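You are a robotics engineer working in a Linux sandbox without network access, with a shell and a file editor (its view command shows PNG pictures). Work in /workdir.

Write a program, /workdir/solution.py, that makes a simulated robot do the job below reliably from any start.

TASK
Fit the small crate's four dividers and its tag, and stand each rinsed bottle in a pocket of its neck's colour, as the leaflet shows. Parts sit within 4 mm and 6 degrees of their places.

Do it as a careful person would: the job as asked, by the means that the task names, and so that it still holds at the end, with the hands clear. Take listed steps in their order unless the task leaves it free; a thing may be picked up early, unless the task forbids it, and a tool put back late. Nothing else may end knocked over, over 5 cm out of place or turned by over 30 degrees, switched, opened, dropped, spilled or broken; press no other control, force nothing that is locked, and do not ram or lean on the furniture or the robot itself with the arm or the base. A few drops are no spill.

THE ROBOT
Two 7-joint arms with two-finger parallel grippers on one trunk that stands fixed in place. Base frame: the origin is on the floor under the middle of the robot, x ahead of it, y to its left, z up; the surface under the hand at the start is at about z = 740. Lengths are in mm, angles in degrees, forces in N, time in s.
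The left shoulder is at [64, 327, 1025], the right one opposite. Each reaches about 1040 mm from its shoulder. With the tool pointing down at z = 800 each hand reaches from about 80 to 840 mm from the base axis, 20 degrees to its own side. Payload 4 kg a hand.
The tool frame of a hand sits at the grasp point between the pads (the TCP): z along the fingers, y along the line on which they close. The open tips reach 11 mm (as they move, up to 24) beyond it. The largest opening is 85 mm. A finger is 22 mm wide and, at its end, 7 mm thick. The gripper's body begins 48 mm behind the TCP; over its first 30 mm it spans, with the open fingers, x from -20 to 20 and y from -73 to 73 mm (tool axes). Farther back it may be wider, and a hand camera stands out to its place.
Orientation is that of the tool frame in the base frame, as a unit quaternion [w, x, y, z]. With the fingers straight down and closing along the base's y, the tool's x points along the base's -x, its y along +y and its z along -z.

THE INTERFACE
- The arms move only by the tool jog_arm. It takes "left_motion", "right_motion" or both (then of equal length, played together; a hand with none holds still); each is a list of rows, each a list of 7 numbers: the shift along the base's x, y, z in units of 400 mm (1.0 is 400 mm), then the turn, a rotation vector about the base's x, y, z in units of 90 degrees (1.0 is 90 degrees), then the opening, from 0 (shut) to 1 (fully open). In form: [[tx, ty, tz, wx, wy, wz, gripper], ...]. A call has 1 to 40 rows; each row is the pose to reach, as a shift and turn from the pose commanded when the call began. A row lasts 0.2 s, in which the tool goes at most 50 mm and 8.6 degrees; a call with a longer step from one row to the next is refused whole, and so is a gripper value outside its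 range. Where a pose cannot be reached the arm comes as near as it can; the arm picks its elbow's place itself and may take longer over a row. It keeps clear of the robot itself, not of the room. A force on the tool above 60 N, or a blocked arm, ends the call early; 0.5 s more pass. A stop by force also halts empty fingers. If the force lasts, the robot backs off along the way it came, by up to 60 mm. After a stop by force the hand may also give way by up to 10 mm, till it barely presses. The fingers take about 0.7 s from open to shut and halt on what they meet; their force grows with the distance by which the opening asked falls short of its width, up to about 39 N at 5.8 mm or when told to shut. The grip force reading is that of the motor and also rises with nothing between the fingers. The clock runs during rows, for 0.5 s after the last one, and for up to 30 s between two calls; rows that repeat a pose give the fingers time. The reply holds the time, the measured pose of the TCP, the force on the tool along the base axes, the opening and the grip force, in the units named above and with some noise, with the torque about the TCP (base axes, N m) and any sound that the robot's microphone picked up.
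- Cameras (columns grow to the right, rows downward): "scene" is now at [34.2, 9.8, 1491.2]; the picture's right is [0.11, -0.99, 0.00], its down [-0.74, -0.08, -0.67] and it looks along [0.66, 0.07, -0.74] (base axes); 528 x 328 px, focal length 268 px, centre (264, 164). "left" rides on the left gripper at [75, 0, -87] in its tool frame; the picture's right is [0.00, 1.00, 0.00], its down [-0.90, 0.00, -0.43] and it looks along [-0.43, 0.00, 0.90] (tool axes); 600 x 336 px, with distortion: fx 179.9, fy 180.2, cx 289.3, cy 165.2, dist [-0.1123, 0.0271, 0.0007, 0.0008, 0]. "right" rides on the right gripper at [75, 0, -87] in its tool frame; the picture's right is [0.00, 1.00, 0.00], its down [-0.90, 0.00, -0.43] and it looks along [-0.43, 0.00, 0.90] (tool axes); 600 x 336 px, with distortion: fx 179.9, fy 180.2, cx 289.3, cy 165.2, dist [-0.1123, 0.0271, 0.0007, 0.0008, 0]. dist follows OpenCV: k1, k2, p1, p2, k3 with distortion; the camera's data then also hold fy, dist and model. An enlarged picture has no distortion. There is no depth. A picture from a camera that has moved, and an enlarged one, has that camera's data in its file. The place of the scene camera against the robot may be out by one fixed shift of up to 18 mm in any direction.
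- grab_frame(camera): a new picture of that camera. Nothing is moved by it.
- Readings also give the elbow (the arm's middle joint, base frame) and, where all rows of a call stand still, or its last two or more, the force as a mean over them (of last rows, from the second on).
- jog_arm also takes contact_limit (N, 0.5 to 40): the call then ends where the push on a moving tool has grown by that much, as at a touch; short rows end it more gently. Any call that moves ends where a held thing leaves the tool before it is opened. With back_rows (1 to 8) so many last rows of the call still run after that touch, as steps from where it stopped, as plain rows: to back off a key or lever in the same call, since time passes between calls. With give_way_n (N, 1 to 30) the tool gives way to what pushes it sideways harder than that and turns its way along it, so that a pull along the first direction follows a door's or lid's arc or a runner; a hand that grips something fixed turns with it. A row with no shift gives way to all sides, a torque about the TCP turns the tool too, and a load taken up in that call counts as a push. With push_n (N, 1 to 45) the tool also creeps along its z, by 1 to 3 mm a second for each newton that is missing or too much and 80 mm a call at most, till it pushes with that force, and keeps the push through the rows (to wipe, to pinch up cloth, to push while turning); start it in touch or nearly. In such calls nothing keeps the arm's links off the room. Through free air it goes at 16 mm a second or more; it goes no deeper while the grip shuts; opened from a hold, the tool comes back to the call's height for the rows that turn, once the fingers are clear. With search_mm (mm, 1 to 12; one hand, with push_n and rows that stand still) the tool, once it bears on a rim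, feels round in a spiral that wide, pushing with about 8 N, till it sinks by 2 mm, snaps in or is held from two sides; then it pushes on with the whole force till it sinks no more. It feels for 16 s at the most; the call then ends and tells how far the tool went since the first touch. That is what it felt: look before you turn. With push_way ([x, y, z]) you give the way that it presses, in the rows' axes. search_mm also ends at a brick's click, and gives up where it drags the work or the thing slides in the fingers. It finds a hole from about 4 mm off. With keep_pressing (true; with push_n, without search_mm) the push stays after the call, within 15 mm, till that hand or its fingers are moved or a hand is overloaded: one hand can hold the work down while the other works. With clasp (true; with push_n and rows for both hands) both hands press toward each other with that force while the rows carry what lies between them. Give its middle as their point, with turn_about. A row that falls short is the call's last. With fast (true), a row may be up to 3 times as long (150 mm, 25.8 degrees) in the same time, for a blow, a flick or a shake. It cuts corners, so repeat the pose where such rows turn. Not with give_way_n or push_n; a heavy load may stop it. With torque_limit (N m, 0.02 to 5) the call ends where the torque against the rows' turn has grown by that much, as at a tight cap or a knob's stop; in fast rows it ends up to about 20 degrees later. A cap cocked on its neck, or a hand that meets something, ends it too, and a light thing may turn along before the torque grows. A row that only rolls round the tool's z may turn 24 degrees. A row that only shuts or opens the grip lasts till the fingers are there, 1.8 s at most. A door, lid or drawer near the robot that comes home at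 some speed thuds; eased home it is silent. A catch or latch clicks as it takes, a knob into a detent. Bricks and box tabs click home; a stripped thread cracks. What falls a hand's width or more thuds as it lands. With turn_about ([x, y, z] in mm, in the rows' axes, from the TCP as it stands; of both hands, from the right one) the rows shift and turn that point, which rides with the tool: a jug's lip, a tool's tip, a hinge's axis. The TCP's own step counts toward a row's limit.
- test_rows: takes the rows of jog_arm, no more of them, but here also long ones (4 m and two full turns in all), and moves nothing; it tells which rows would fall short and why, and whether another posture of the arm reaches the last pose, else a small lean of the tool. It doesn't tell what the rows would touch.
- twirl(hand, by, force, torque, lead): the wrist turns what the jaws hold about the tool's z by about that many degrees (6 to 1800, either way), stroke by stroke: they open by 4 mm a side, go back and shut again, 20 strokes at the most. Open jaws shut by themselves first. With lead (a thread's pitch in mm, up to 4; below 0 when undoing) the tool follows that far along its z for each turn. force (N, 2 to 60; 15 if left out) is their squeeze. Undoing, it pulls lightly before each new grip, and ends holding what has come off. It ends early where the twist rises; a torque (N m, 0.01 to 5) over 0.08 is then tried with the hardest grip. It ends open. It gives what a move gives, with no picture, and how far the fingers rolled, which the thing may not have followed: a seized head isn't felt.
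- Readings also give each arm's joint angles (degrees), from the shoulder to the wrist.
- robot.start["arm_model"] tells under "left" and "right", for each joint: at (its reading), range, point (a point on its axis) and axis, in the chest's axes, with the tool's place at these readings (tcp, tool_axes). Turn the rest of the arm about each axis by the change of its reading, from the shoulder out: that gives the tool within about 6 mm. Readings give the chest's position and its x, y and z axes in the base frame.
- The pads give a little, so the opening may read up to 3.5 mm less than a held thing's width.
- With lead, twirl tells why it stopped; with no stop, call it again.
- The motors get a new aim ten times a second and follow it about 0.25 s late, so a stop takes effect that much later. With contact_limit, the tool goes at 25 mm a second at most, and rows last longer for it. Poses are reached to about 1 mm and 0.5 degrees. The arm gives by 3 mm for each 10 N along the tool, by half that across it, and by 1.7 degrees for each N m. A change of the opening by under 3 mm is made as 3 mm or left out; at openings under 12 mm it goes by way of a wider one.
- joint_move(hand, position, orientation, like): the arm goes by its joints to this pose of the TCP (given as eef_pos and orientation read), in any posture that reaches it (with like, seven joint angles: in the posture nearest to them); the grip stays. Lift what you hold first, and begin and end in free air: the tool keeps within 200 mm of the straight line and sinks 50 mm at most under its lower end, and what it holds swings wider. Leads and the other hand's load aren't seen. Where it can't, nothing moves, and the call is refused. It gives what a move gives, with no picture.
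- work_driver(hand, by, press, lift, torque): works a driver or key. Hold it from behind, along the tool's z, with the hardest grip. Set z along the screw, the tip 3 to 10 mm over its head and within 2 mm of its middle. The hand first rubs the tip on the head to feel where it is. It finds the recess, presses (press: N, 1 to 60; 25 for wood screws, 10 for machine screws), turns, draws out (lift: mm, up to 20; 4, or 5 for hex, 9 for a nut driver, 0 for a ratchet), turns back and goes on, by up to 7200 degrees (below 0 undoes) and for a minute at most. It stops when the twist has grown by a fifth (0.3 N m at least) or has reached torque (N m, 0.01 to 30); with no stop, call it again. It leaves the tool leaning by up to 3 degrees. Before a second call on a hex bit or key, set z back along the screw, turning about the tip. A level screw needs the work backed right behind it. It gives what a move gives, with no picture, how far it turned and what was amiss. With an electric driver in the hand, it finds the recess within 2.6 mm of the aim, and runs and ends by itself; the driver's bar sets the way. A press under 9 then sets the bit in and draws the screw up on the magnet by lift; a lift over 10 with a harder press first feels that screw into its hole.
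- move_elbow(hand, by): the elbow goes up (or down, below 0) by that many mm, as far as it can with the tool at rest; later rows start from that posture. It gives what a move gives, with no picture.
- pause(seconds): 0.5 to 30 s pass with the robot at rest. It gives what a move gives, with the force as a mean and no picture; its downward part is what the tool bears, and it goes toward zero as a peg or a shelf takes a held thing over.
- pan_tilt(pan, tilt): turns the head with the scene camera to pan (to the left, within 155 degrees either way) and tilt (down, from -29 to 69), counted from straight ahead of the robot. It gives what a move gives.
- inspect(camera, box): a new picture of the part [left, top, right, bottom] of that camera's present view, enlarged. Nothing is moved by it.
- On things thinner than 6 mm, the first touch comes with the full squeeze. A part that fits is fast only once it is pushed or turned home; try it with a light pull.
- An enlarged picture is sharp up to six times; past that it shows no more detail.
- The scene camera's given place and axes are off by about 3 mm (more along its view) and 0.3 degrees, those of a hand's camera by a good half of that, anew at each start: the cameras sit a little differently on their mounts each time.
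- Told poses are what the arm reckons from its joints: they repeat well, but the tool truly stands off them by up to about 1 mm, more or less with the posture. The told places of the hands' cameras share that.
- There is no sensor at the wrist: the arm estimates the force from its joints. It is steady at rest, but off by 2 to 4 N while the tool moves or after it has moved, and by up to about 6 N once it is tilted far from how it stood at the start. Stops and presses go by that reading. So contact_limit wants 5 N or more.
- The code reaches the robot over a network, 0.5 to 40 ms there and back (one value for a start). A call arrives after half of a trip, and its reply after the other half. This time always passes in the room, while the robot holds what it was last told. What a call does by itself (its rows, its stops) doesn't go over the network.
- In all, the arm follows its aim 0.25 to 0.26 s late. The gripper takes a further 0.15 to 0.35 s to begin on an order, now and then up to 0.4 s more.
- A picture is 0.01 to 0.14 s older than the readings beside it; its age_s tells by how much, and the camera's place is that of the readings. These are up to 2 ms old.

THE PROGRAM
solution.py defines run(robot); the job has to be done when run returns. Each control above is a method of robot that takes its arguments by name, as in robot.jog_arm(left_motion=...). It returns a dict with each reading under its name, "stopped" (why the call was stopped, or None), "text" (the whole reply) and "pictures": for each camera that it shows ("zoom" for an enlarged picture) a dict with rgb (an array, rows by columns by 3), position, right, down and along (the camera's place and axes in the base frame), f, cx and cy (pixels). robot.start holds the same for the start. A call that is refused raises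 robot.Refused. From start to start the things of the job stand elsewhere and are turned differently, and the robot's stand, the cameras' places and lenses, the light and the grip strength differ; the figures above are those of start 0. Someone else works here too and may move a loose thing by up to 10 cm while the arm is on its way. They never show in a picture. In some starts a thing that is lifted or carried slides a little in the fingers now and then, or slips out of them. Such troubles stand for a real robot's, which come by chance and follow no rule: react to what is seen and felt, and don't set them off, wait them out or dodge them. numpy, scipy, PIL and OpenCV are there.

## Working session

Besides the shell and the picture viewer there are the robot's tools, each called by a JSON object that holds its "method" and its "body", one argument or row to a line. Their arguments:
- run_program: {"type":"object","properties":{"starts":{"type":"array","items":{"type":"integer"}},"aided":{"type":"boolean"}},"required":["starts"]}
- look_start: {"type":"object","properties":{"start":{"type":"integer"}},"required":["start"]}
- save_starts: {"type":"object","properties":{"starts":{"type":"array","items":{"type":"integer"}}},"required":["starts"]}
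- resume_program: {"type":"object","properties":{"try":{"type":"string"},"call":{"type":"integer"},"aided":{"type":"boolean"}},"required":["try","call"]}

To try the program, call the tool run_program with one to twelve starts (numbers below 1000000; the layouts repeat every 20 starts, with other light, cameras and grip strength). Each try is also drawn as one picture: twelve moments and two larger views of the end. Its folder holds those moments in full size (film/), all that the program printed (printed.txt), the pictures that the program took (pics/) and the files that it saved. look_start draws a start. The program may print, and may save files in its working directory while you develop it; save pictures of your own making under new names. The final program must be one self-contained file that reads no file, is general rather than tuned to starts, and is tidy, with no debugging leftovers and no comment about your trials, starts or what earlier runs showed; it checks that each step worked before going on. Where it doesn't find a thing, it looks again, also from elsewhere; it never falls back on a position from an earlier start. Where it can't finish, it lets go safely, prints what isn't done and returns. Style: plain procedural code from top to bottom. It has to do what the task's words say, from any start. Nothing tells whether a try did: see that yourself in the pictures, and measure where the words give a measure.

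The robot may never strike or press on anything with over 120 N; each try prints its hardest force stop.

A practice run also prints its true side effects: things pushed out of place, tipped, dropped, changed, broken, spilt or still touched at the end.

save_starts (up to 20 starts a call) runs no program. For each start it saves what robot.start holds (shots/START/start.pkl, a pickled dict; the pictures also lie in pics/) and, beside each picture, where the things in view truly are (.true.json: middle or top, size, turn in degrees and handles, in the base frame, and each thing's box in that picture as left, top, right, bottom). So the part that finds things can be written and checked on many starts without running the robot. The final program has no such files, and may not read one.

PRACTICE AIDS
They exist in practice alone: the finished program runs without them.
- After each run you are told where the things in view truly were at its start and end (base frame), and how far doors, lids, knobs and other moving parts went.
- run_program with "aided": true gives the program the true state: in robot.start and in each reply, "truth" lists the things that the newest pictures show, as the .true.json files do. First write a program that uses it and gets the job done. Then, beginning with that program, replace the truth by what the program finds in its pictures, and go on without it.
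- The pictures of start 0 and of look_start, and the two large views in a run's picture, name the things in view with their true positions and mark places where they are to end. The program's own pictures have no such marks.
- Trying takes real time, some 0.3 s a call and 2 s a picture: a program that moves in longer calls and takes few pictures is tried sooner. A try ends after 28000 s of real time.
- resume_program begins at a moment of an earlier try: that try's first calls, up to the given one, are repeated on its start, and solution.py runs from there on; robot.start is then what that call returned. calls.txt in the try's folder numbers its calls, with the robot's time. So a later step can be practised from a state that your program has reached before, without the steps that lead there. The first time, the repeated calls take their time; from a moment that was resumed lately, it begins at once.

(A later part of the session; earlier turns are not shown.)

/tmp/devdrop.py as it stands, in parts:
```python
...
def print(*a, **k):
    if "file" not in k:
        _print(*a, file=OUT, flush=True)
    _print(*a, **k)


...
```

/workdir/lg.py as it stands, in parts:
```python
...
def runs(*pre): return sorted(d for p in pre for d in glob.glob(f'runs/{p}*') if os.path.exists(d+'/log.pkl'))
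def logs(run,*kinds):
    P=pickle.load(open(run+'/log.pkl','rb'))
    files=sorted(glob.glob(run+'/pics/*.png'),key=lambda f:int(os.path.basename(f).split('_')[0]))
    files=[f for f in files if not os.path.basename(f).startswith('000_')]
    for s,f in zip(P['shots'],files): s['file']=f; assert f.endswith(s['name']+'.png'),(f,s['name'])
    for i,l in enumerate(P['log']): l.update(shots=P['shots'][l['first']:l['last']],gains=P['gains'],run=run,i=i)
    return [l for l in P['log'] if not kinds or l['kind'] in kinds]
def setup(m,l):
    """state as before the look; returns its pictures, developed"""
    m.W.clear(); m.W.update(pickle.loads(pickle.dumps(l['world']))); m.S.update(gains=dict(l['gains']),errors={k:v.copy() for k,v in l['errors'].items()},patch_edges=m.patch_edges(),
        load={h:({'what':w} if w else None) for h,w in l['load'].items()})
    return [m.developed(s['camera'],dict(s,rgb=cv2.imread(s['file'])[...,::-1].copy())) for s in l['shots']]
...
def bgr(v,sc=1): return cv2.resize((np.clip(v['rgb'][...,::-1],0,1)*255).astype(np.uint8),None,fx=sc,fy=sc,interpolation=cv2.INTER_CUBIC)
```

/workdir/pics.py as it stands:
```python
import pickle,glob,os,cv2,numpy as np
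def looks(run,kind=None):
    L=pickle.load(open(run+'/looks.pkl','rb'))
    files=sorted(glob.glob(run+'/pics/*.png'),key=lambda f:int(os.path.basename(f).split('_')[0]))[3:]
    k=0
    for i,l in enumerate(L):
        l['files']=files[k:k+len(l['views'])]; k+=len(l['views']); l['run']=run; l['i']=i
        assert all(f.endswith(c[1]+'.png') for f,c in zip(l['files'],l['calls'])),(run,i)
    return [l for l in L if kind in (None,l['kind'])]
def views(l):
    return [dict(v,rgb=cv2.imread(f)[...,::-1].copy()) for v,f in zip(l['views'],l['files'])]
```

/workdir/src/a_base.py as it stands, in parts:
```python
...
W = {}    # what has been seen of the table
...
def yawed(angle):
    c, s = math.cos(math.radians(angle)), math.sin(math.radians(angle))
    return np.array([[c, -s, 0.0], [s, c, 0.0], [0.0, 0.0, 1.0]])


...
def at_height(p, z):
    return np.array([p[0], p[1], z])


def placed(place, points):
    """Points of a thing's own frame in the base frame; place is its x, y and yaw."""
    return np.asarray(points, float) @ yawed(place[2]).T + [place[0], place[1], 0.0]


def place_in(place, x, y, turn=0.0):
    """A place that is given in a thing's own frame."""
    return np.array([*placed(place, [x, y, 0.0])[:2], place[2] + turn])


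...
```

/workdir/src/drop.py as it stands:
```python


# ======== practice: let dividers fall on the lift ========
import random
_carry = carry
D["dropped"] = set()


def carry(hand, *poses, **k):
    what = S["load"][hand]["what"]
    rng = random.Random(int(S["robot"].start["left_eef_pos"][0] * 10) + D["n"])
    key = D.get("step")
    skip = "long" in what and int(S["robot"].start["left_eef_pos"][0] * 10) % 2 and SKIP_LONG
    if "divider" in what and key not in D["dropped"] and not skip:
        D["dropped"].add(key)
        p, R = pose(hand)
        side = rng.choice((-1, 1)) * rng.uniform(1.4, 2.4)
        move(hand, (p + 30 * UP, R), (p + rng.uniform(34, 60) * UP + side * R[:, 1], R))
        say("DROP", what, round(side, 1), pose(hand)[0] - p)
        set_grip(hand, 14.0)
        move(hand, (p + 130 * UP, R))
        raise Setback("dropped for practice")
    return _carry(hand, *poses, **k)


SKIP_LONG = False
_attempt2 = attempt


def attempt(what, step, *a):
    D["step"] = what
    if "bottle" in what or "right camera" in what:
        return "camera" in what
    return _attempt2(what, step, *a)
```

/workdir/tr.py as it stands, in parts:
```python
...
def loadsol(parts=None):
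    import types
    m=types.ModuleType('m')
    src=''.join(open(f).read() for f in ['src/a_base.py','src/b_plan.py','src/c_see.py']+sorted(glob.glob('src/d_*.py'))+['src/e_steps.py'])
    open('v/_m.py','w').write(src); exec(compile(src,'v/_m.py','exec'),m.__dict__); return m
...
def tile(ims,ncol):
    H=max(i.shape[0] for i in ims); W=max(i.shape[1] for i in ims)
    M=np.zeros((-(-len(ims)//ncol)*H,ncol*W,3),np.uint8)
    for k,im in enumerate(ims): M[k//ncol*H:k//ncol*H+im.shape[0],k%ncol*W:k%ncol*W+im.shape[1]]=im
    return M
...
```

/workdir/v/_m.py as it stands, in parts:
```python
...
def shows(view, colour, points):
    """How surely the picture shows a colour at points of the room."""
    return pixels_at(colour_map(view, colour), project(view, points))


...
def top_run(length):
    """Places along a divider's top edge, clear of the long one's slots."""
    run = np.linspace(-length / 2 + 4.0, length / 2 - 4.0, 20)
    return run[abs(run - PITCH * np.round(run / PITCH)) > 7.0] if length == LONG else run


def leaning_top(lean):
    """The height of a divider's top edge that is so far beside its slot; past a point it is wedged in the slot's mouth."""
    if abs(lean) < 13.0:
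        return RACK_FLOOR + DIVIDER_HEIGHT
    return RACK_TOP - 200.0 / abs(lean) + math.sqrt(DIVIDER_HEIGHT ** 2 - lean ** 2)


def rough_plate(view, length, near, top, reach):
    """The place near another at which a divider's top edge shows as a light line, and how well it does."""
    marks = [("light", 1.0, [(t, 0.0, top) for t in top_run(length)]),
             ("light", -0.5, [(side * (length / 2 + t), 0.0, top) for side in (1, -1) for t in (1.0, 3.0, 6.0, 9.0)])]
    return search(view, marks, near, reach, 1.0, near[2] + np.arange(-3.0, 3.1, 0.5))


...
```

```bash
cd /workdir; cat src/dev.py; cat mkdrop.sh; ls runs | tail -30; for s in 164 166 177 162; do echo == $s; cat runs/017_start$s/printed.txt | cut -c1-200 | head -40; done
```

```text
# ======== development hooks ========
import pickle, time, os
D = {"truth": [], "log": [], "n": 0, "shots": [], "known": [], "depth": 0, "fits": []}
_call = call
np.set_printoptions(precision=1, suppress=True, linewidth=220)
OUT = open("log.txt", "w")


def say(*a):
    print(*a, file=OUT, flush=True)


_print = print


def print(*a, **k):
    if "file" not in k:
        _print(*a, file=OUT, flush=True)
    _print(*a, **k)


def note_truth(truth):
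    for t in truth:
        c = np.array(t["centre"], float)
        D["truth"] = [u for u in D["truth"] if not (u["name"] == t["name"] and np.linalg.norm(u["centre"] - c) < 12)] + [t]
        if not any(u["name"] == t["name"] and np.linalg.norm(u["centre"] - c) < 6 for u in D["known"]):
            near = [h for h in HANDS if "load" in S and S["load"][h] and np.linalg.norm(pose(h)[0] - c) < 130]
            inside = "crate" in W and box_distance(c - 20 * UP, *W["boxes"]["crate"]) < 3 and t["name"] != "small crate"
            if D["n"] > 30:
                say("HELD" if near else "INSIDE" if inside else "NEW", t["name"], t["centre"], t.get("yaw"), t.get("tilt"),
                    (c - pose(near[0])[0]) @ pose(near[0])[1] if near else "", "call", D["n"])
            D["known"].append(t)


def call(control, **a):
    r = _call(control, **a)
    D["n"] += 1
    if control in ("grab_frame", "inspect"):
        name = "zoom" if control == "inspect" else a["camera"]
        D["shots"].append(dict({k: v for k, v in r["pictures"][name].items() if k != "rgb"}, camera=a["camera"], name=name, n=D["n"]))
        note_truth(r.get("truth", []))
    if control in ("jog_arm", "joint_move"):
        h = a.get("hand") or ("left" if "left_motion" in a else "right")
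        say(f"  #{D['n']} t={r['time']} {control[:3]} {h[0]} p={r[h+'_eef_pos']} F={r[h+'_contact_force']} M={r[h+'_moment']} o={r[h+'_opening']} q={np.round(r[h+'_joint angles']).astype(int).tolist()}",
            "lim" if "contact_limit" in a else "", (r["stopped"] or "")[:90])
        extra = [l for l in r["text"].split("\n") if "sound" in l or "short" in l or "heard" in l]
        if extra: say("     TEXT", extra)
    return r


_fit = fit


def fit(*a):
    r = _fit(*a); D["fits"].append(r); return r


def nearest(name, p):
    ts = [t for t in D["truth"] if t["name"] == name]
    return min(ts, key=lambda t: np.linalg.norm(np.array(t["centre"])[:2] - p[:2])) if ts else None


def off(place, name, back=0.0):
    t = nearest(name, place)
    if t is None: return "-"
    e = np.array([place[0] - t["centre"][0], place[1] - t["centre"][1], 0]) @ yawed(t["yaw"]) + [back, 0, 0]
    return np.array([e[0], e[1], (place[2] - t["yaw"] + 90) % 180 - 90])


def boff(b):
    t = nearest(b["colour"] + "-necked bottle", b["foot"] + 114 * b["axis"])
    return "-" if t is None else b["foot"] + 114 * b["axis"] - t["centre"]


def report(kind, a):
    q = " ".join(f"{r[2]:.2f}" for r in D["fits"][-4:])
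    if kind == "survey":
        say("SURVEY crate", W.get("crate"), off(W["crate"], "small crate", 4.5) if "crate" in W else "", "plates", len(W["plates"]), "tag", W["tag"], "scene", S["errors"]["scene"][:3],
            "bottles", len(W["bottles"]), *[f"{b['colour'][:2]}{'S' if is_upright(b) else 'L'}{boff(b)}" for b in W["bottles"] if "side" not in b])
    if kind == "calibrate":
        say("CALIB", a[0], np.array2string(S["errors"][a[0]], precision=2), "crate", off(W["crate"], "small crate", 4.5), "scene", S["errors"]["scene"][:3], q)
    if kind == "see_crate":
        say("CRATE", a[0], (S["load"][a[0]] or {}).get("what"), off(W["crate"], "small crate", 4.5), q, "SCENE" * (len(D["fits"]) > 2))
    if kind == "see_plate":
        say("PLATE", off(a[1]["place"], "long divider" if a[1]["length"] == LONG else "short divider"), q, D["fits"][-1][1] if D["fits"] else "")
    if kind == "see_plate" and a[1]["leans"]:
        say("LEAN", a[1]["slot"], slot_lean(a[1]["slot"], a[1]["place"]), "top", round(a[1]["top"], 1))
    if kind == "see_bottle":
        b = a[1]; miss = min(np.linalg.norm((b["foot"] - pocket(W["crate"], b["colour"], s))[:2]) for s in (1, -1))
        say("BOTTLE", a[0], b["colour"], b["foot"], boff(b), f"{max([r[2] for r in D['fits']] + [0]):.2f}", f"MISS {miss:.1f}" if miss < 30 and b["foot"][2] < 760 else "")
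    if kind == "see_tag":
        say("TAG", off(W["tag"], "crate tag"), q)
    if kind == "divider_shows":
        say("DIVIDER", q, D["fits"][-1][0] - a[2])


def logged(kind):
    inner = globals()[kind]

    def outer(*a, **k):
        first = len(D["shots"]); D["fits"] = []
        if kind != "divider_shows": D["truth"] = []
        entry = pickle.loads(pickle.dumps(dict(kind=kind, n=D["n"], world=W, errors=S["errors"], args=[x for x in a if not (isinstance(x, dict) and "rgb" in x)],
                                               load={h: (S["load"][h] or {}).get("what") for h in HANDS})))
        try:
            return inner(*a, **k)
        finally:
            report(kind, a)
            D["log"].append(dict(entry, first=first, last=len(D["shots"]), truth=D["truth"], now={k: v for k, v in S["now"].items() if k not in ("pictures", "text", "arm_model", "truth")}))
            pickle.dump(dict(log=D["log"], shots=D["shots"], gains=S["gains"]), open("log.pkl", "wb"))
    globals()[kind] = outer


for kind in ("seek_divider", "survey", "calibrate", "see_crate", "see_plate", "see_bottle", "see_tag", "divider_shows"):
    logged(kind)

_attempt = attempt


def attempt(what, step, *a):
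    say("=====", what, "t", S["now"]["time"], "cpu", round(time.process_time()))
    return _attempt(what, step, *a)


_choose = choose


def choose(hand, routes, costs, width, spare=None):
    b = _choose(hand, routes, costs, width, spare)
    say("CHOOSE", hand, len(routes), "->", b[0], "cost", round(float(b[2]), 1), "prior", None if b[0] is None else round(float(costs[b[0]]), 1), b[1])
    return b


_run = run


def run(robot):
    _run(robot)
    say("FINAL PICTURE", D["n"])
    try:
        call("pan_tilt", pan=2.0, tilt=50.0)
        crate_pictures("scene")
    except Exception as e:
        say("final picture failed", e)
cat src/dev.py src/drop.py > /tmp/devdrop.py && ./build.sh /tmp/devdrop.py && sed -i 's/for tries in range(5):/for tries in range(3):/' solution.py
014_start129
014_start130
014_start131
014_start132
014_start133
014_start134
015_start140
015_start142
015_start143
015_start145
015_start149
015_start150
015_start151
015_start155
015_start156
015_start157
015_start158
015_start159
016_start161
016_start162
016_start164
016_start166
016_start170
016_start179
017_start162
017_start164
017_start166
017_start173
017_start177
017_start179
== 164
Setback with the long divider: dropped for practice
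Setback with the long divider: the long divider is not in the rack
Setback with the long divider: the long divider is not in the rack
Not done: the long divider, short divider 1, short divider 2, short divider 3, green bottle 1, green bottle 2, orange bottle 1, orange bottle 2, pink bottle 1, pink bottle 2, purple bottle 1, purple b
== 166
Setback with the long divider: dropped for practice
Setback with the long divider: the long divider is not in the rack
Setback with the long divider: the long divider is not in the rack
Not done: the long divider, short divider 1, short divider 2, short divider 3, green bottle 1, green bottle 2, orange bottle 1, orange bottle 2, pink bottle 1, pink bottle 2, purple bottle 1, purple b
== 177
Setback with the long divider: dropped for practice
Setback with the long divider: the divider is not where it was
Setback with the long divider: the long divider does not come upright
Not done: the long divider, short divider 1, short divider 2, short divider 3, green bottle 1, green bottle 2, orange bottle 1, orange bottle 2, pink bottle 1, pink bottle 2, purple bottle 1, purple b
== 162
Setback with the long divider: dropped for practice
Setback with short divider 1: dropped for practice
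Setback with short divider 2: something is in the way of a short divider
Setback with short divider 2: dropped for practice
Setback with short divider 3: dropped for practice
Setback with short divider 3: a short divider is not in the rack
Setback with short divider 3: a short divider is not in the rack
Not done: short divider 3, green bottle 1, green bottle 2, orange bottle 1, orange bottle 2, pink bottle 1, pink bottle 2, purple bottle 1, purple bottle 2, the tag
```

```bash
cd /workdir; export OMP_NUM_THREADS=1; cat tr.py | head -40; cat > t_sd.py <<'E'
from lg import *
m=loadsol()
ims=[]
for run in runs('017'):
    for l in logs(run,'seek_divider'):
        vs=setup(m,l)
        if not vs: continue
        slot=l['args'][1]; view=vs[0]
        length,x,y=slot
        foot=m.place_in(m.W['boxes']['rack'][0],x,y)
        br=[m.shows(view,'brown',m.placed(foot,[(t,8.0*s,m.RACK_TOP) for t in m.top_run(length)])).sum() for s in (1,-1)]
        print(run,l['i'],slot,'brown',br)
        for t in l['truth']:
            if 'divider' in t['name']:
                c=np.array(t['centre']); loc=(c-m.at_height(foot,0))@m.yawed(foot[2])
                if abs(loc[0])<30: print('   ',t['name'],loc,t['yaw']-foot[2],t.get('tilt'))
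        for lean in np.arange(-60,61,15.):
            p,mt=m.rough_plate(view,length,m.place_in(m.W['boxes']['rack'][0],x,y+lean),m.leaning_top(lean),12.0)
            print('      ',lean,round(m.leaning_top(lean),1),(m.at_height(p-foot,0))@m.yawed(foot[2]),p[2]-foot[2],round(mt,2))
        ims.append(bgr(view,1.5))
cv2.imwrite('v/sd.png',np.vstack([np.hstack((ims+[ims[0]*0])[i:i+2]) for i in range(0,len(ims)-len(ims)%2,2)]))
E
python3 t_sd.py
```

```text
"""truth helpers for offline work"""
import glob, numpy as np, cv2, pickle, importlib.util
from pics import *
np.set_printoptions(precision=2,suppress=True,linewidth=200)
def loadsol(parts=None):
    import types
    m=types.ModuleType('m')
    src=''.join(open(f).read() for f in ['src/a_base.py','src/b_plan.py','src/c_see.py']+sorted(glob.glob('src/d_*.py'))+['src/e_steps.py'])
    open('v/_m.py','w').write(src); exec(compile(src,'v/_m.py','exec'),m.__dict__); return m
def named(l,n): return [t for t in l['truth'] if t['name']==n]
def tcrate(l):
    t=named(l,'small crate')[0]; a=np.radians(t['yaw'])
    return np.array([t['centre'][0]-4.5*np.cos(a),t['centre'][1]-4.5*np.sin(a),t['yaw']])
def runs(*pre): return sorted(d for p in pre for d in glob.glob(f'runs/{p}*') if os.path.exists(d+'/looks.pkl'))
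def reset(m,r):
    m.S.update(gains={},errors={c:np.zeros(6) for c in ('scene','left','right')}); m.S['patch_edges']=m.patch_edges()
    l=looks(r,'survey')[0]
    for v,c in zip(views(l),l['calls']):
        if c[1]!='zoom': m.developed(c[1],v)
def dev(m,l):
    out=[]; cam=None
    for v,c in zip(views(l),l['calls']):
        if c[1]!='zoom': cam=c[1]
        out.append(m.developed(cam,v))
    return out
def draw(m,v,P,col=(255,255,255),im=None,sc=1):
    if im is None: im=cv2.resize((np.clip(v['rgb'][...,::-1],0,1)*255).astype(np.uint8),None,fx=sc,fy=sc,interpolation=cv2.INTER_CUBIC)
    for u in m.project(v,P).reshape(-1,2): cv2.circle(im,tuple(np.clip(np.rint((u*sc-.5)*16),-1e6,1e6).astype(int).tolist()),16,col,-1,cv2.LINE_AA,4)
    return im
def tile(ims,ncol):
    H=max(i.shape[0] for i in ims); W=max(i.shape[1] for i in ims)
    M=np.zeros((-(-len(ims)//ncol)*H,ncol*W,3),np.uint8)
    for k,im in enumerate(ims): M[k//ncol*H:k//ncol*H+im.shape[0],k%ncol*W:k%ncol*W+im.shape[1]]=im
    return M
def pano(m,l):
    V=dev(m,l); return m.stitched(V[0],V[1:10])
def alltruth(l):
    n=int(l['run'].split('start')[1])%20; T=list(l['truth'])
    st=pickle.load(open(glob.glob(f'runs/01[12]_start{100+n}')[0]+'/looks.pkl','rb'))[0]['start_truth']
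    return T+[t for t in st if t['name'] in('small tub','divider rack') and not any(u['name']==t['name'] for u in T)]
runs/017_start162 5 (274.0, 0.0, 34.0) brown [np.float32(10.229861), np.float32(0.001911869)]
    long divider [ -0.11 -17.72 813.  ] 0.0 19
    divider rack [  0.19 -34.98 753.  ] 0.0 0
       -60.0 854.9 [  9.49 -45.93   0.  ] -0.5 0.64
       -45.0 861.9 [  8.83 -43.28   0.  ] -0.5 0.82
       -30.0 865.2 [ 13.31 -35.56   0.  ] 0.0 0.79
       -15.0 861.6 [ -9.98 -10.83   0.  ] -1.0 0.14
       0.0 858.0 [-10.25 -10.14   0.  ] -2.0 0.11
       15.0 861.6 [ 8.67 22.8   0.  ] 0.5 0.08
       30.0 865.2 [10.83 37.2   0.  ] -1.0 0.13
       45.0 861.9 [ 8.59 37.5   0.  ] -1.0 0.13
       60.0 854.9 [-3.49 67.47  0.  ] 1.5 0.09
runs/017_start162 21 (136.0, -80.0, 0.0) brown [np.float32(20.0), np.float32(0.5978441)]
    long divider [-11.96 184.85 801.  ] 9.0 0
    short divider [ -0.9  -18.78 813.  ] 0.0 20
    short divider [ -1.2 -38.2 803. ] 0.0 5
       -60.0 854.9 [  9.49 -45.93   0.  ] 1.5 0.33
       -45.0 861.9 [ -1.34 -38.13   0.  ] -0.5 0.99
       -30.0 865.2 [ -1.61 -37.44   0.  ] -0.5 0.98
       -15.0 861.6 [-14.07  -5.51   0.  ] 3.0 0.08
       0.0 858.0 [ 6.05 -4.94  0.  ] 3.0 0.08
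       15.0 861.6 [ 8.67 22.8   0.  ] 2.5 0.01
       30.0 865.2 [ 3.   40.77  0.  ] 3.0 0.01
       45.0 861.9 [-3.14 45.41  0.  ] -3.0 0.01
       60.0 854.9 [-9.68 46.91  0.  ] -3.0 0.01
runs/017_start162 29 (136.0, -80.0, -34.0) brown [np.float32(20.0), np.float32(20.0)]
    long divider [ -9.62 217.27 801.  ] 9.0 0
    short divider [ -9.62 217.27 801.  ] 99.0 0
    short divider [  4.96  84.61 765.  ] 2.0 114
       -60.0 854.9 [ 12.73 -62.62   0.  ] 2.5 0.12
       -45.0 861.9 [ -0.66 -57.35   0.  ] -2.0 0.1
       -30.0 865.2 [ -3.6  -42.92   0.  ] -3.0 0.02
       -15.0 861.6 [-3.27 -3.41  0.  ] 0.5 0.01
       0.0 858.0 [-4.34 -3.9   0.  ] 0.5 0.01
       15.0 861.6 [-1.31 26.97  0.  ] 2.0 0.16
       30.0 865.2 [ 5.67 27.03  0.  ] 1.5 0.16
       45.0 861.9 [-0.66 32.65  0.  ] -3.0 0.06
       60.0 854.9 [ 8.89 71.92  0.  ] -3.0 0.02
runs/017_start162 31 (136.0, -80.0, -34.0) brown [np.float32(20.0), np.float32(20.0)]
    long divider [ -9.62 217.27 801.  ] 9.0 0
    short divider [ -9.62 217.27 801.  ] 99.0 0
    short divider [  4.96  84.61 765.  ] 2.0 114
       -60.0 854.9 [  9.98 -64.17   0.  ] 0.0 0.11
       -45.0 861.9 [  5.23 -56.21   0.  ] -2.0 0.06
       -30.0 865.2 [  3.08 -40.61   0.  ] -3.0 0.01
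       -15.0 861.6 [-9.16 -4.56  0.  ] -2.5 0.01
       0.0 858.0 [-9.6   2.21  0.  ] -1.0 0.02
       15.0 861.6 [ 5.56 28.31  0.  ] 2.0 0.16
       30.0 865.2 [12.54 28.36  0.  ] 2.0 0.16
       45.0 861.9 [-0.66 32.65  0.  ] -3.0 0.05
       60.0 854.9 [ 8.51 73.88  0.  ] -3.0 0.02
runs/017_start164 5 (274.0, 0.0, 34.0) brown [np.float32(0.0), np.float32(13.310273)]
    long divider [  1.27  17.99 818.  ] -1.5 21
    divider rack [  1.09 -32.05 753.  ] -0.5 0
       -60.0 854.9 [  4.82 -64.21   0.  ] 2.0 0.46
       -45.0 861.9 [  3.52 -33.14   0.  ] 1.5 0.68
       -30.0 865.2 [  9.99 -30.44   0.  ] -0.5 0.78
       -15.0 861.6 [ 10.47 -27.47   0.  ] -2.5 0.59
       0.0 858.0 [-0.48 12.03  0.  ] -3.0 0.08
       15.0 861.6 [-5.95 16.26  0.  ] -3.0 0.17
       30.0 865.2 [ 6.3  36.73  0.  ] -1.0 0.17
       45.0 861.9 [11.68 37.48  0.  ] -1.5 0.19
       60.0 854.9 [-0.65 68.04  0.  ] -3.0 0.1
runs/017_start164 7 (274.0, 0.0, 34.0) brown [np.float32(0.0), np.float32(13.150001)]
    long divider [  1.27  17.99 818.  ] -1.5 21
    divider rack [  1.09 -32.05 753.  ] -0.5 0
       -60.0 854.9 [  5.69 -67.26   0.  ] -0.5 0.45
       -45.0 861.9 [ -2.47 -32.88   0.  ] 1.5 0.64
       -30.0 865.2 [  9.99 -30.44   0.  ] -0.5 0.77
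       -15.0 861.6 [  9.47 -27.42   0.  ] -2.0 0.58
       0.0 858.0 [-11.47  12.51   0.  ] -3.0 0.07
       15.0 861.6 [ 6.13 17.74  0.  ] -3.0 0.16
       30.0 865.2 [ 6.3  36.73  0.  ] -1.0 0.2
       45.0 861.9 [11.68 37.48  0.  ] -1.5 0.2
       60.0 854.9 [-1.47 72.08  0.  ] -2.0 0.11
runs/017_start166 5 (274.0, 0.0, 34.0) brown [np.float32(0.0), np.float32(12.128966)]
    long divider [  1.66  17.06 817.  ] 1.5 22
    divider rack [  1.03 -34.97 753.  ] -0.5 0
       -60.0 854.9 [  9.21 -67.76   0.  ] 0.5 0.5
       -45.0 861.9 [ 10.68 -32.72   0.  ] 0.0 0.81
       -30.0 865.2 [  9.08 -32.76   0.  ] 0.0 0.8
       -15.0 861.6 [  9.31 -26.76   0.  ] -3.0 0.41
       0.0 858.0 [-5.31 11.87  0.  ] 0.5 0.06
       15.0 861.6 [-6.08 17.84  0.  ] -3.0 0.19
       30.0 865.2 [11.79 38.31  0.  ] 1.0 0.19
       45.0 861.9 [12.15 39.32  0.  ] 0.5 0.21
       60.0 854.9 [-7.   59.82  0.  ] -3.0 0.11
runs/017_start166 7 (274.0, 0.0, 34.0) brown [np.float32(0.0), np.float32(11.876395)]
    long divider [  0.66  17.03 817.  ] 1.5 22
    divider rack [  0.03 -35.   753.  ] -0.5 0
       -60.0 854.9 [ 10.18 -66.74   0.  ] 1.0 0.5
       -45.0 861.9 [ 11.68 -32.69   0.  ] 0.0 0.81
       -30.0 865.2 [ 12.07 -32.68   0.  ] 0.0 0.79
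       -15.0 861.6 [  5.31 -26.87   0.  ] -3.0 0.43
       0.0 858.0 [-6.31 11.84  0.  ] 1.5 0.06
       15.0 861.6 [-6.08 17.84  0.  ] -3.0 0.17
       30.0 865.2 [11.79 38.31  0.  ] 1.0 0.22
       45.0 861.9 [12.18 38.32  0.  ] 1.5 0.22
       60.0 854.9 [-6.   59.84  0.  ] -3.0 0.1
runs/017_start173 7 (274.0, 0.0, 34.0) brown [np.float32(13.666459), np.float32(0.0)]
    long divider [  0.55 -16.98 813.  ] 0.5 20
    divider rack [  0.97 -32.97 753.  ] 0.5 0
       -60.0 854.9 [ 11.18 -66.71   0.  ] 1.0 0.47
       -45.0 861.9 [  8.76 -35.77   0.  ] 0.0 0.84
       -30.0 865.2 [ 11.15 -35.71   0.  ] 0.5 0.84
       -15.0 861.6 [-9.15 -9.24  0.  ] 0.5 0.1
       0.0 858.0 [ 1.18 -6.97  0.  ] 2.5 0.09
       15.0 861.6 [ 2.79 23.08  0.  ] 0.0 0.05
       30.0 865.2 [-7.31 41.81  0.  ] -2.5 0.11
       45.0 861.9 [-9.89 40.74  0.  ] -3.0 0.12
       60.0 854.9 [-2.68 47.93  0.  ] 3.0 0.07
runs/017_start177 5 (274.0, 0.0, 34.0) brown [np.float32(11.90983), np.float32(0.0)]
    long divider [ -0.55 -16.98 813.  ] -0.5 19
    divider rack [ -1.   -33.97 753.  ] -0.5 0
       -60.0 854.9 [ -9.73 -49.74   0.  ] 3.0 0.53
       -45.0 861.9 [  4.05 -43.11   0.  ] -1.5 0.84
       -30.0 865.2 [ -3.31 -41.92   0.  ] -0.5 0.86
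       -15.0 861.6 [ -7.02 -15.82   0.  ] 3.0 0.14
       0.0 858.0 [-11.31 -11.71   0.  ] -2.0 0.08
       15.0 861.6 [ 8.31 26.79  0.  ] 2.0 0.05
       30.0 865.2 [-7.74 40.21  0.  ] -3.0 0.18
       45.0 861.9 [-11.1   41.29   0.  ] -3.0 0.18
       60.0 854.9 [-11.31  48.29   0.  ] 2.0 0.12
runs/017_start177 8 (274.0, 0.0, 34.0) brown [np.float32(11.246535), np.float32(0.0)]
    long divider [ -0.55 -16.98 813.  ] -0.5 19
    divider rack [ -1.   -33.97 753.  ] -0.5 0
       -60.0 854.9 [ -9.73 -49.74   0.  ] 3.0 0.56
       -45.0 861.9 [  9.05 -43.24   0.  ] -1.0 0.88
       -30.0 865.2 [ 11.68 -42.31   0.  ] -1.0 0.85
       -15.0 861.6 [-12.1  -18.68   0.  ] 3.0 0.11
       0.0 858.0 [-12.28 -10.68   0.  ] -2.0 0.09
       15.0 861.6 [ 6.21 22.84  0.  ] 0.0 0.06
       30.0 865.2 [-9.73 40.26  0.  ] -3.0 0.14
       45.0 861.9 [-12.1   41.32   0.  ] -3.0 0.13
       60.0 854.9 [-4.29 49.11  0.  ] 3.0 0.12
runs/017_start179 11 (136.0, 80.0, 0.0) brown [np.float32(0.0), np.float32(19.638494)]
    short divider [ -0.26  48.08 789.  ] 0.0 64
       -60.0 854.9 [  6.69 -65.22   0.  ] 2.5 0.06
       -45.0 861.9 [ 10.41 -47.75   0.  ] 3.0 0.04
       -30.0 865.2 [-11.65 -25.39   0.  ] 1.5 0.22
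       -15.0 861.6 [-10.81 -25.4    0.  ] 1.5 0.2
       0.0 858.0 [-12.28   1.52   0.  ] 2.5 0.18
       15.0 861.6 [-10.45   1.63   0.  ] 2.5 0.15
       30.0 865.2 [-13.37  40.45   0.  ] -3.0 0.01
       45.0 861.9 [10.29 43.24  0.  ] -3.0 0.01
       60.0 854.9 [ 8.41 48.94  0.  ] 0.5 0.01
runs/017_start179 13 (136.0, 80.0, 0.0) brown [np.float32(0.0), np.float32(19.690756)]
    short divider [ -0.26  48.08 789.  ] 0.0 64
       -60.0 854.9 [-10.45 -73.37   0.  ] -3.0 0.04
       -45.0 861.9 [ 12.4  -47.51   0.  ] 3.0 0.05
       -30.0 865.2 [-12.89 -23.52   0.  ] 3.0 0.18
       -15.0 861.6 [-10.69 -26.39   0.  ] -0.5 0.18
       0.0 858.0 [-11.91  -1.46   0.  ] 0.5 0.16
       15.0 861.6 [-10.45   1.63   0.  ] 3.0 0.13
       30.0 865.2 [-13.37  40.45   0.  ] -3.0 0.01
       45.0 861.9 [-12.4   47.51   0.  ] -0.5 0.01
       60.0 854.9 [-8.83 49.85  0.  ] -0.5 0.01
```

```bash
cd /workdir; export OMP_NUM_THREADS=1; cat > t_sd2.py <<'E'
from lg import *
m=loadsol()
ims=[]
for run in ['runs/017_start164','runs/017_start166','runs/017_start177','runs/017_start173']:
    l=logs(run,'seek_divider')[0]
    v=setup(m,l)[0]
    ims.append(bgr(v,1.5))
cv2.imwrite('v/sd.png',tile(ims,2))
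E
python3 t_sd2.py
```

```text
(no output)
```

View /workdir/v/sd.png

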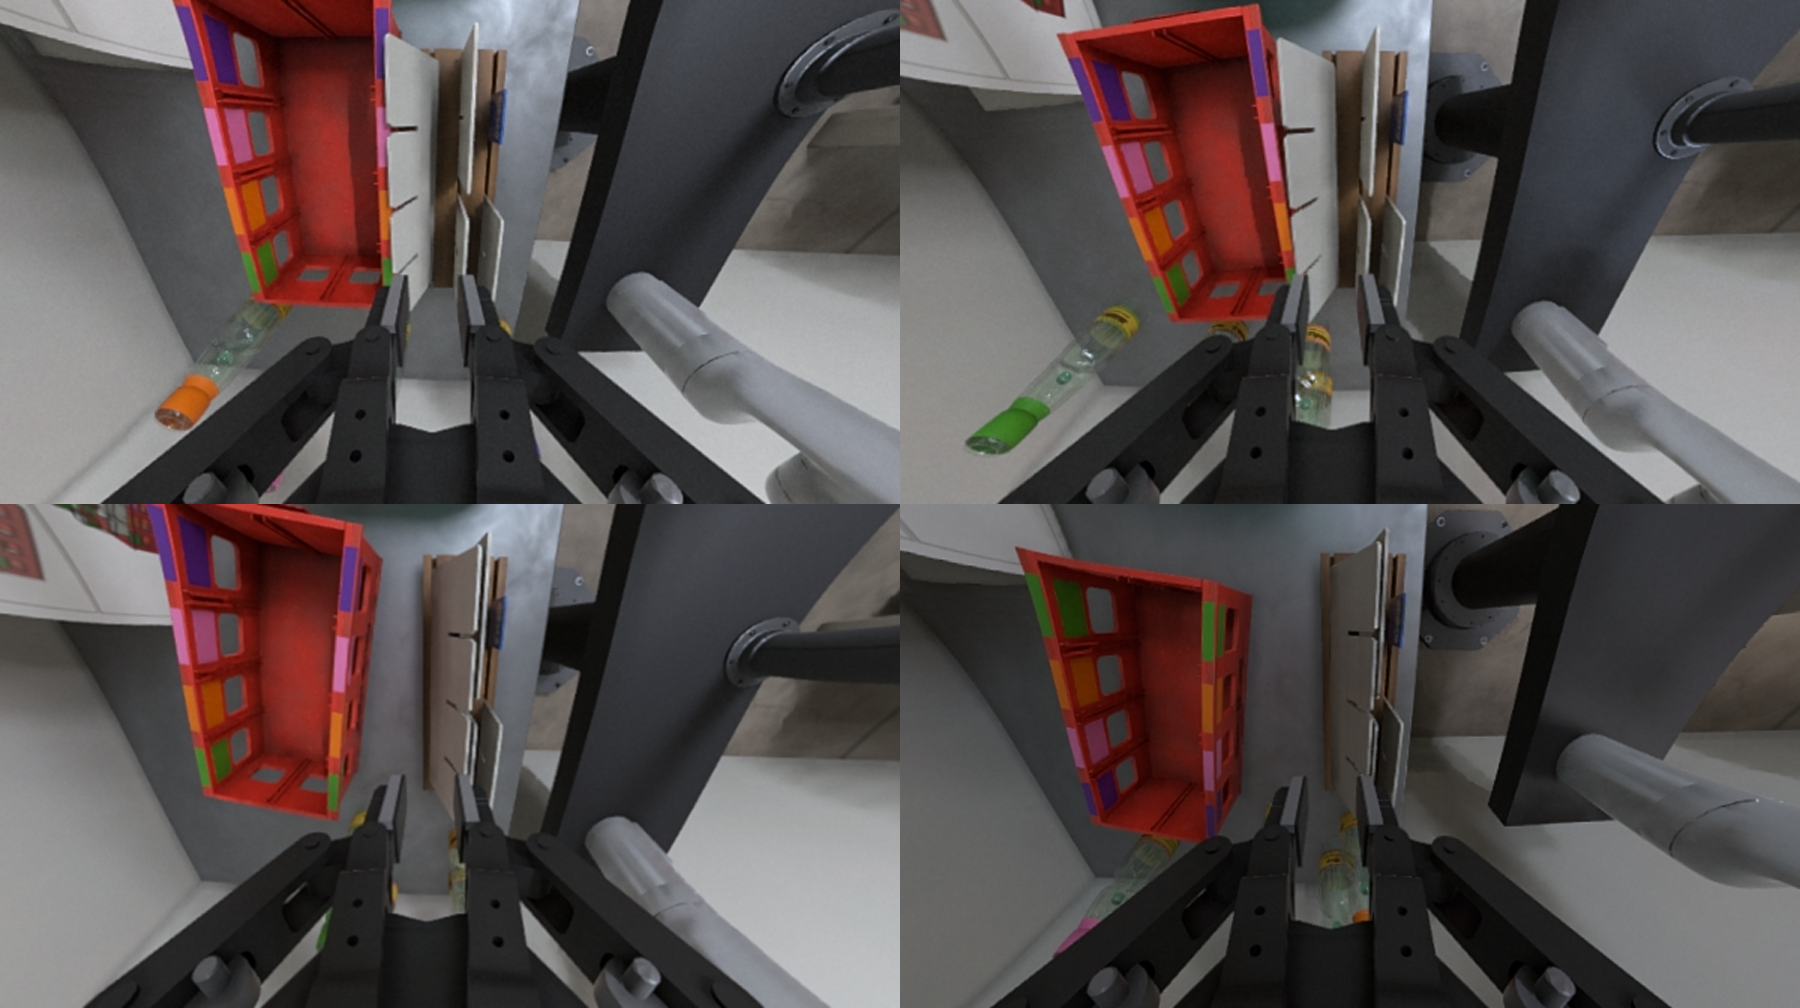

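```bash
cd /workdir; grep -n -B22 "something is in the way" runs/017_start162/log.txt | cut -c1-190; echo; grep -n -B14 "does not come upright" runs/017_start177/log.txt | cut -c1-190
```

```text
110-CRATE left a short divider [ 0.  -1.1  0.1] 0.88 0.88 
111-  #175 t=199.6 jog l p=[596.6, 224.3, 980.2] F=[-1.0, 1.3, -0.4] M=[-0.2, -0.15, 0.01] o=2.7 q=[-13, 44, -52, 68, 34, 82, 148]  
112-  #176 t=205.6 jog l p=[596.8, 224.5, 885.7] F=[0.5, 1.5, 2.0] M=[-0.17, 0.13, 0.09] o=2.7 q=[-13, 50, -49, 78, 38, 70, 144] lim 
113-  #177 t=206.9 jog l p=[596.8, 224.5, 885.7] F=[0.5, 1.5, 2.3] M=[-0.17, 0.15, 0.09] o=24.0 q=[-13, 50, -49, 78, 38, 70, 144]  
114-  #178 t=208.0 jog l p=[596.5, 224.5, 905.4] F=[0.6, 0.4, -0.4] M=[-0.08, 0.16, -0.15] o=24.0 q=[-14, 48, -49, 76, 37, 72, 145]  
115-  #179 t=209.4 jog l p=[596.4, 224.3, 904.7] F=[0.8, 0.1, -0.2] M=[0.03, 0.16, -0.1] o=0.0 q=[-14, 48, -49, 76, 37, 72, 144]  
116-  #180 t=211.9 jog l p=[596.6, 224.0, 879.3] F=[0.2, 1.8, 1.5] M=[-0.18, 0.08, -0.15] o=0.0 q=[-14, 50, -49, 78, 39, 69, 143] lim stopped in row 8 (left hand): the force on the tool chan
117-  #181 t=213.1 jog l p=[596.5, 224.5, 909.4] F=[0.0, 0.8, -2.9] M=[-0.09, -0.07, 0.01] o=0.0 q=[-14, 48, -50, 76, 37, 73, 144]  
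118-  #182 t=214.4 jog l p=[596.2, 224.8, 980.0] F=[0.3, 0.4, 0.1] M=[-0.02, 0.11, 0.01] o=0.0 q=[-14, 44, -52, 68, 34, 82, 147]  
119-INSIDE short divider [598.0, 224.0, 801.0] 178.0 0  call 184
120-CRATE left None [ 0.1 -1.   0.1] 0.86 0.86 
121-DIVIDER 0.85 [-0.  -0.1  0.1]
122-===== short divider 2 t 215.4 cpu 22
123-  #186 t=217.0 jog l p=[596.1, 224.6, 1042.0] F=[-1.0, 0.4, -1.4] M=[-0.02, -0.11, 0.0] o=0.0 q=[-12, 42, -53, 60, 32, 91, 150]  
124-CHOOSE left 80 -> 40 cost 4.4 prior 0.0 [ 22.1   5.4   5.5 101.6  -0.5  73.   84.5]
125-  #187 t=219.0 jog l p=[596.2, 224.6, 1041.9] F=[-0.9, -0.2, -1.2] M=[0.02, -0.1, 0.02] o=24.0 q=[-12, 42, -53, 60, 32, 91, 150]  
126-  #188 t=223.0 joi l p=[385.3, 228.3, 1041.9] F=[0.5, 0.1, 1.6] M=[-0.03, 0.15, -0.06] o=24.0 q=[19, 6, 2, 102, 0, 73, 84]  
127-  #189 t=224.1 jog l p=[385.1, 228.3, 1012.8] F=[0.6, 1.9, 1.5] M=[-0.18, 0.18, 0.13] o=24.0 q=[18, 7, 2, 106, 0, 68, 84]  
128-PLATE [-0.4 -0.5 -0.2] 0.56 0.56 [0.1 0.2 0.1 0.1]
129-  #194 t=226.9 jog l p=[377.3, 186.4, 909.9] F=[1.9, 2.1, 2.3] M=[-0.24, 0.34, -0.05] o=24.0 q=[26, 16, 2, 116, -1, 48, 78]  
130-  #195 t=228.0 jog l p=[377.5, 186.7, 885.9] F=[0.5, 0.8, 1.3] M=[-0.09, 0.29, 0.03] o=24.0 q=[25, 18, 2, 118, -1, 43, 78]  
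131-  #196 t=229.4 jog l p=[378.5, 185.9, 875.0] F=[0.0, 0.9, 1.6] M=[-0.16, 0.02, 0.02] o=24.0 q=[25, 20, 2, 119, -1, 41, 78] lim stopped in row 1 (left hand): the force on the tool changed
132:Setback with short divider 2: something is in the way of a short divider

56-  #127 t=121.3 jog l p=[419.9, 329.2, 1301.5] F=[0.8, -0.3, 0.3] M=[-0.15, 0.17, -0.13] o=24.4 q=[0, -8, 0, 72, 0, 90, 0]  
57-  #128 t=124.0 joi l p=[397.0, 68.5, 1042.0] F=[0.4, -0.5, 0.0] M=[0.04, 0.15, -0.05] o=24.4 q=[14, 20, -34, 86, 12, 77, 40]  
58-  #129 t=125.1 jog l p=[396.6, 68.5, 1012.4] F=[0.9, -0.8, 2.2] M=[-0.07, 0.24, -0.03] o=24.4 q=[14, 22, -34, 90, 12, 72, 39]  
59-  #132 t=127.4 jog l p=[397.0, 69.0, 1042.3] F=[0.4, -0.5, 0.2] M=[-0.22, 0.1, -0.15] o=24.4 q=[14, 20, -34, 86, 11, 77, 40]  
60-CHOOSE left 20 -> 0 cost 0.3 prior 0.0 [ 15.8  16.6 -35.5  91.    9.9  75.5  36.9]
61-  #133 t=129.2 joi l p=[353.9, 58.9, 1042.1] F=[-0.2, 0.0, 1.2] M=[-0.12, 0.08, -0.08] o=24.4 q=[16, 17, -35, 91, 10, 76, 37]  
62-  #134 t=130.3 jog l p=[353.9, 58.9, 1012.2] F=[1.3, -1.7, -0.6] M=[0.11, 0.22, -0.01] o=24.4 q=[16, 18, -35, 95, 11, 71, 36]  
63-PLATE [ -0.4 -18.9  -0.2] 0.50 0.44 [0.1 1.2 0.1 4.6]
64-LEAN (274.0, 0.0, 34.0) [-35.9  -0.9  -0. ] top 864.1
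65-  #139 t=133.0 jog l p=[360.3, 68.7, 909.0] F=[0.7, 0.3, 3.0] M=[-0.02, 0.17, -0.05] o=24.4 q=[18, 25, -32, 106, 16, 53, 33]  
66-  #140 t=134.2 jog l p=[367.6, 69.8, 914.0] F=[1.0, 0.2, 0.4] M=[-0.09, 0.37, 0.02] o=24.4 q=[17, 25, -32, 106, 16, 54, 33]  
67-  #141 t=137.1 jog l p=[367.5, 69.4, 883.9] F=[-0.2, -1.2, 2.3] M=[0.21, 0.08, 0.06] o=24.4 q=[19, 28, -30, 108, 19, 49, 31] lim 
68-  #142 t=139.6 jog l p=[390.9, 70.0, 883.9] F=[-0.9, -0.5, -0.8] M=[-0.04, -0.11, 0.05] o=24.4 q=[18, 30, -30, 105, 19, 50, 33] lim 
69-  #143 t=141.0 jog l p=[390.7, 70.3, 881.3] F=[0.7, -1.3, 1.9] M=[0.2, 0.26, -0.06] o=24.4 q=[18, 30, -30, 105, 19, 50, 33] lim stopped in row 5 (left hand): the force on the tool changed
70:Setback with the long divider: the long divider does not come upright
```

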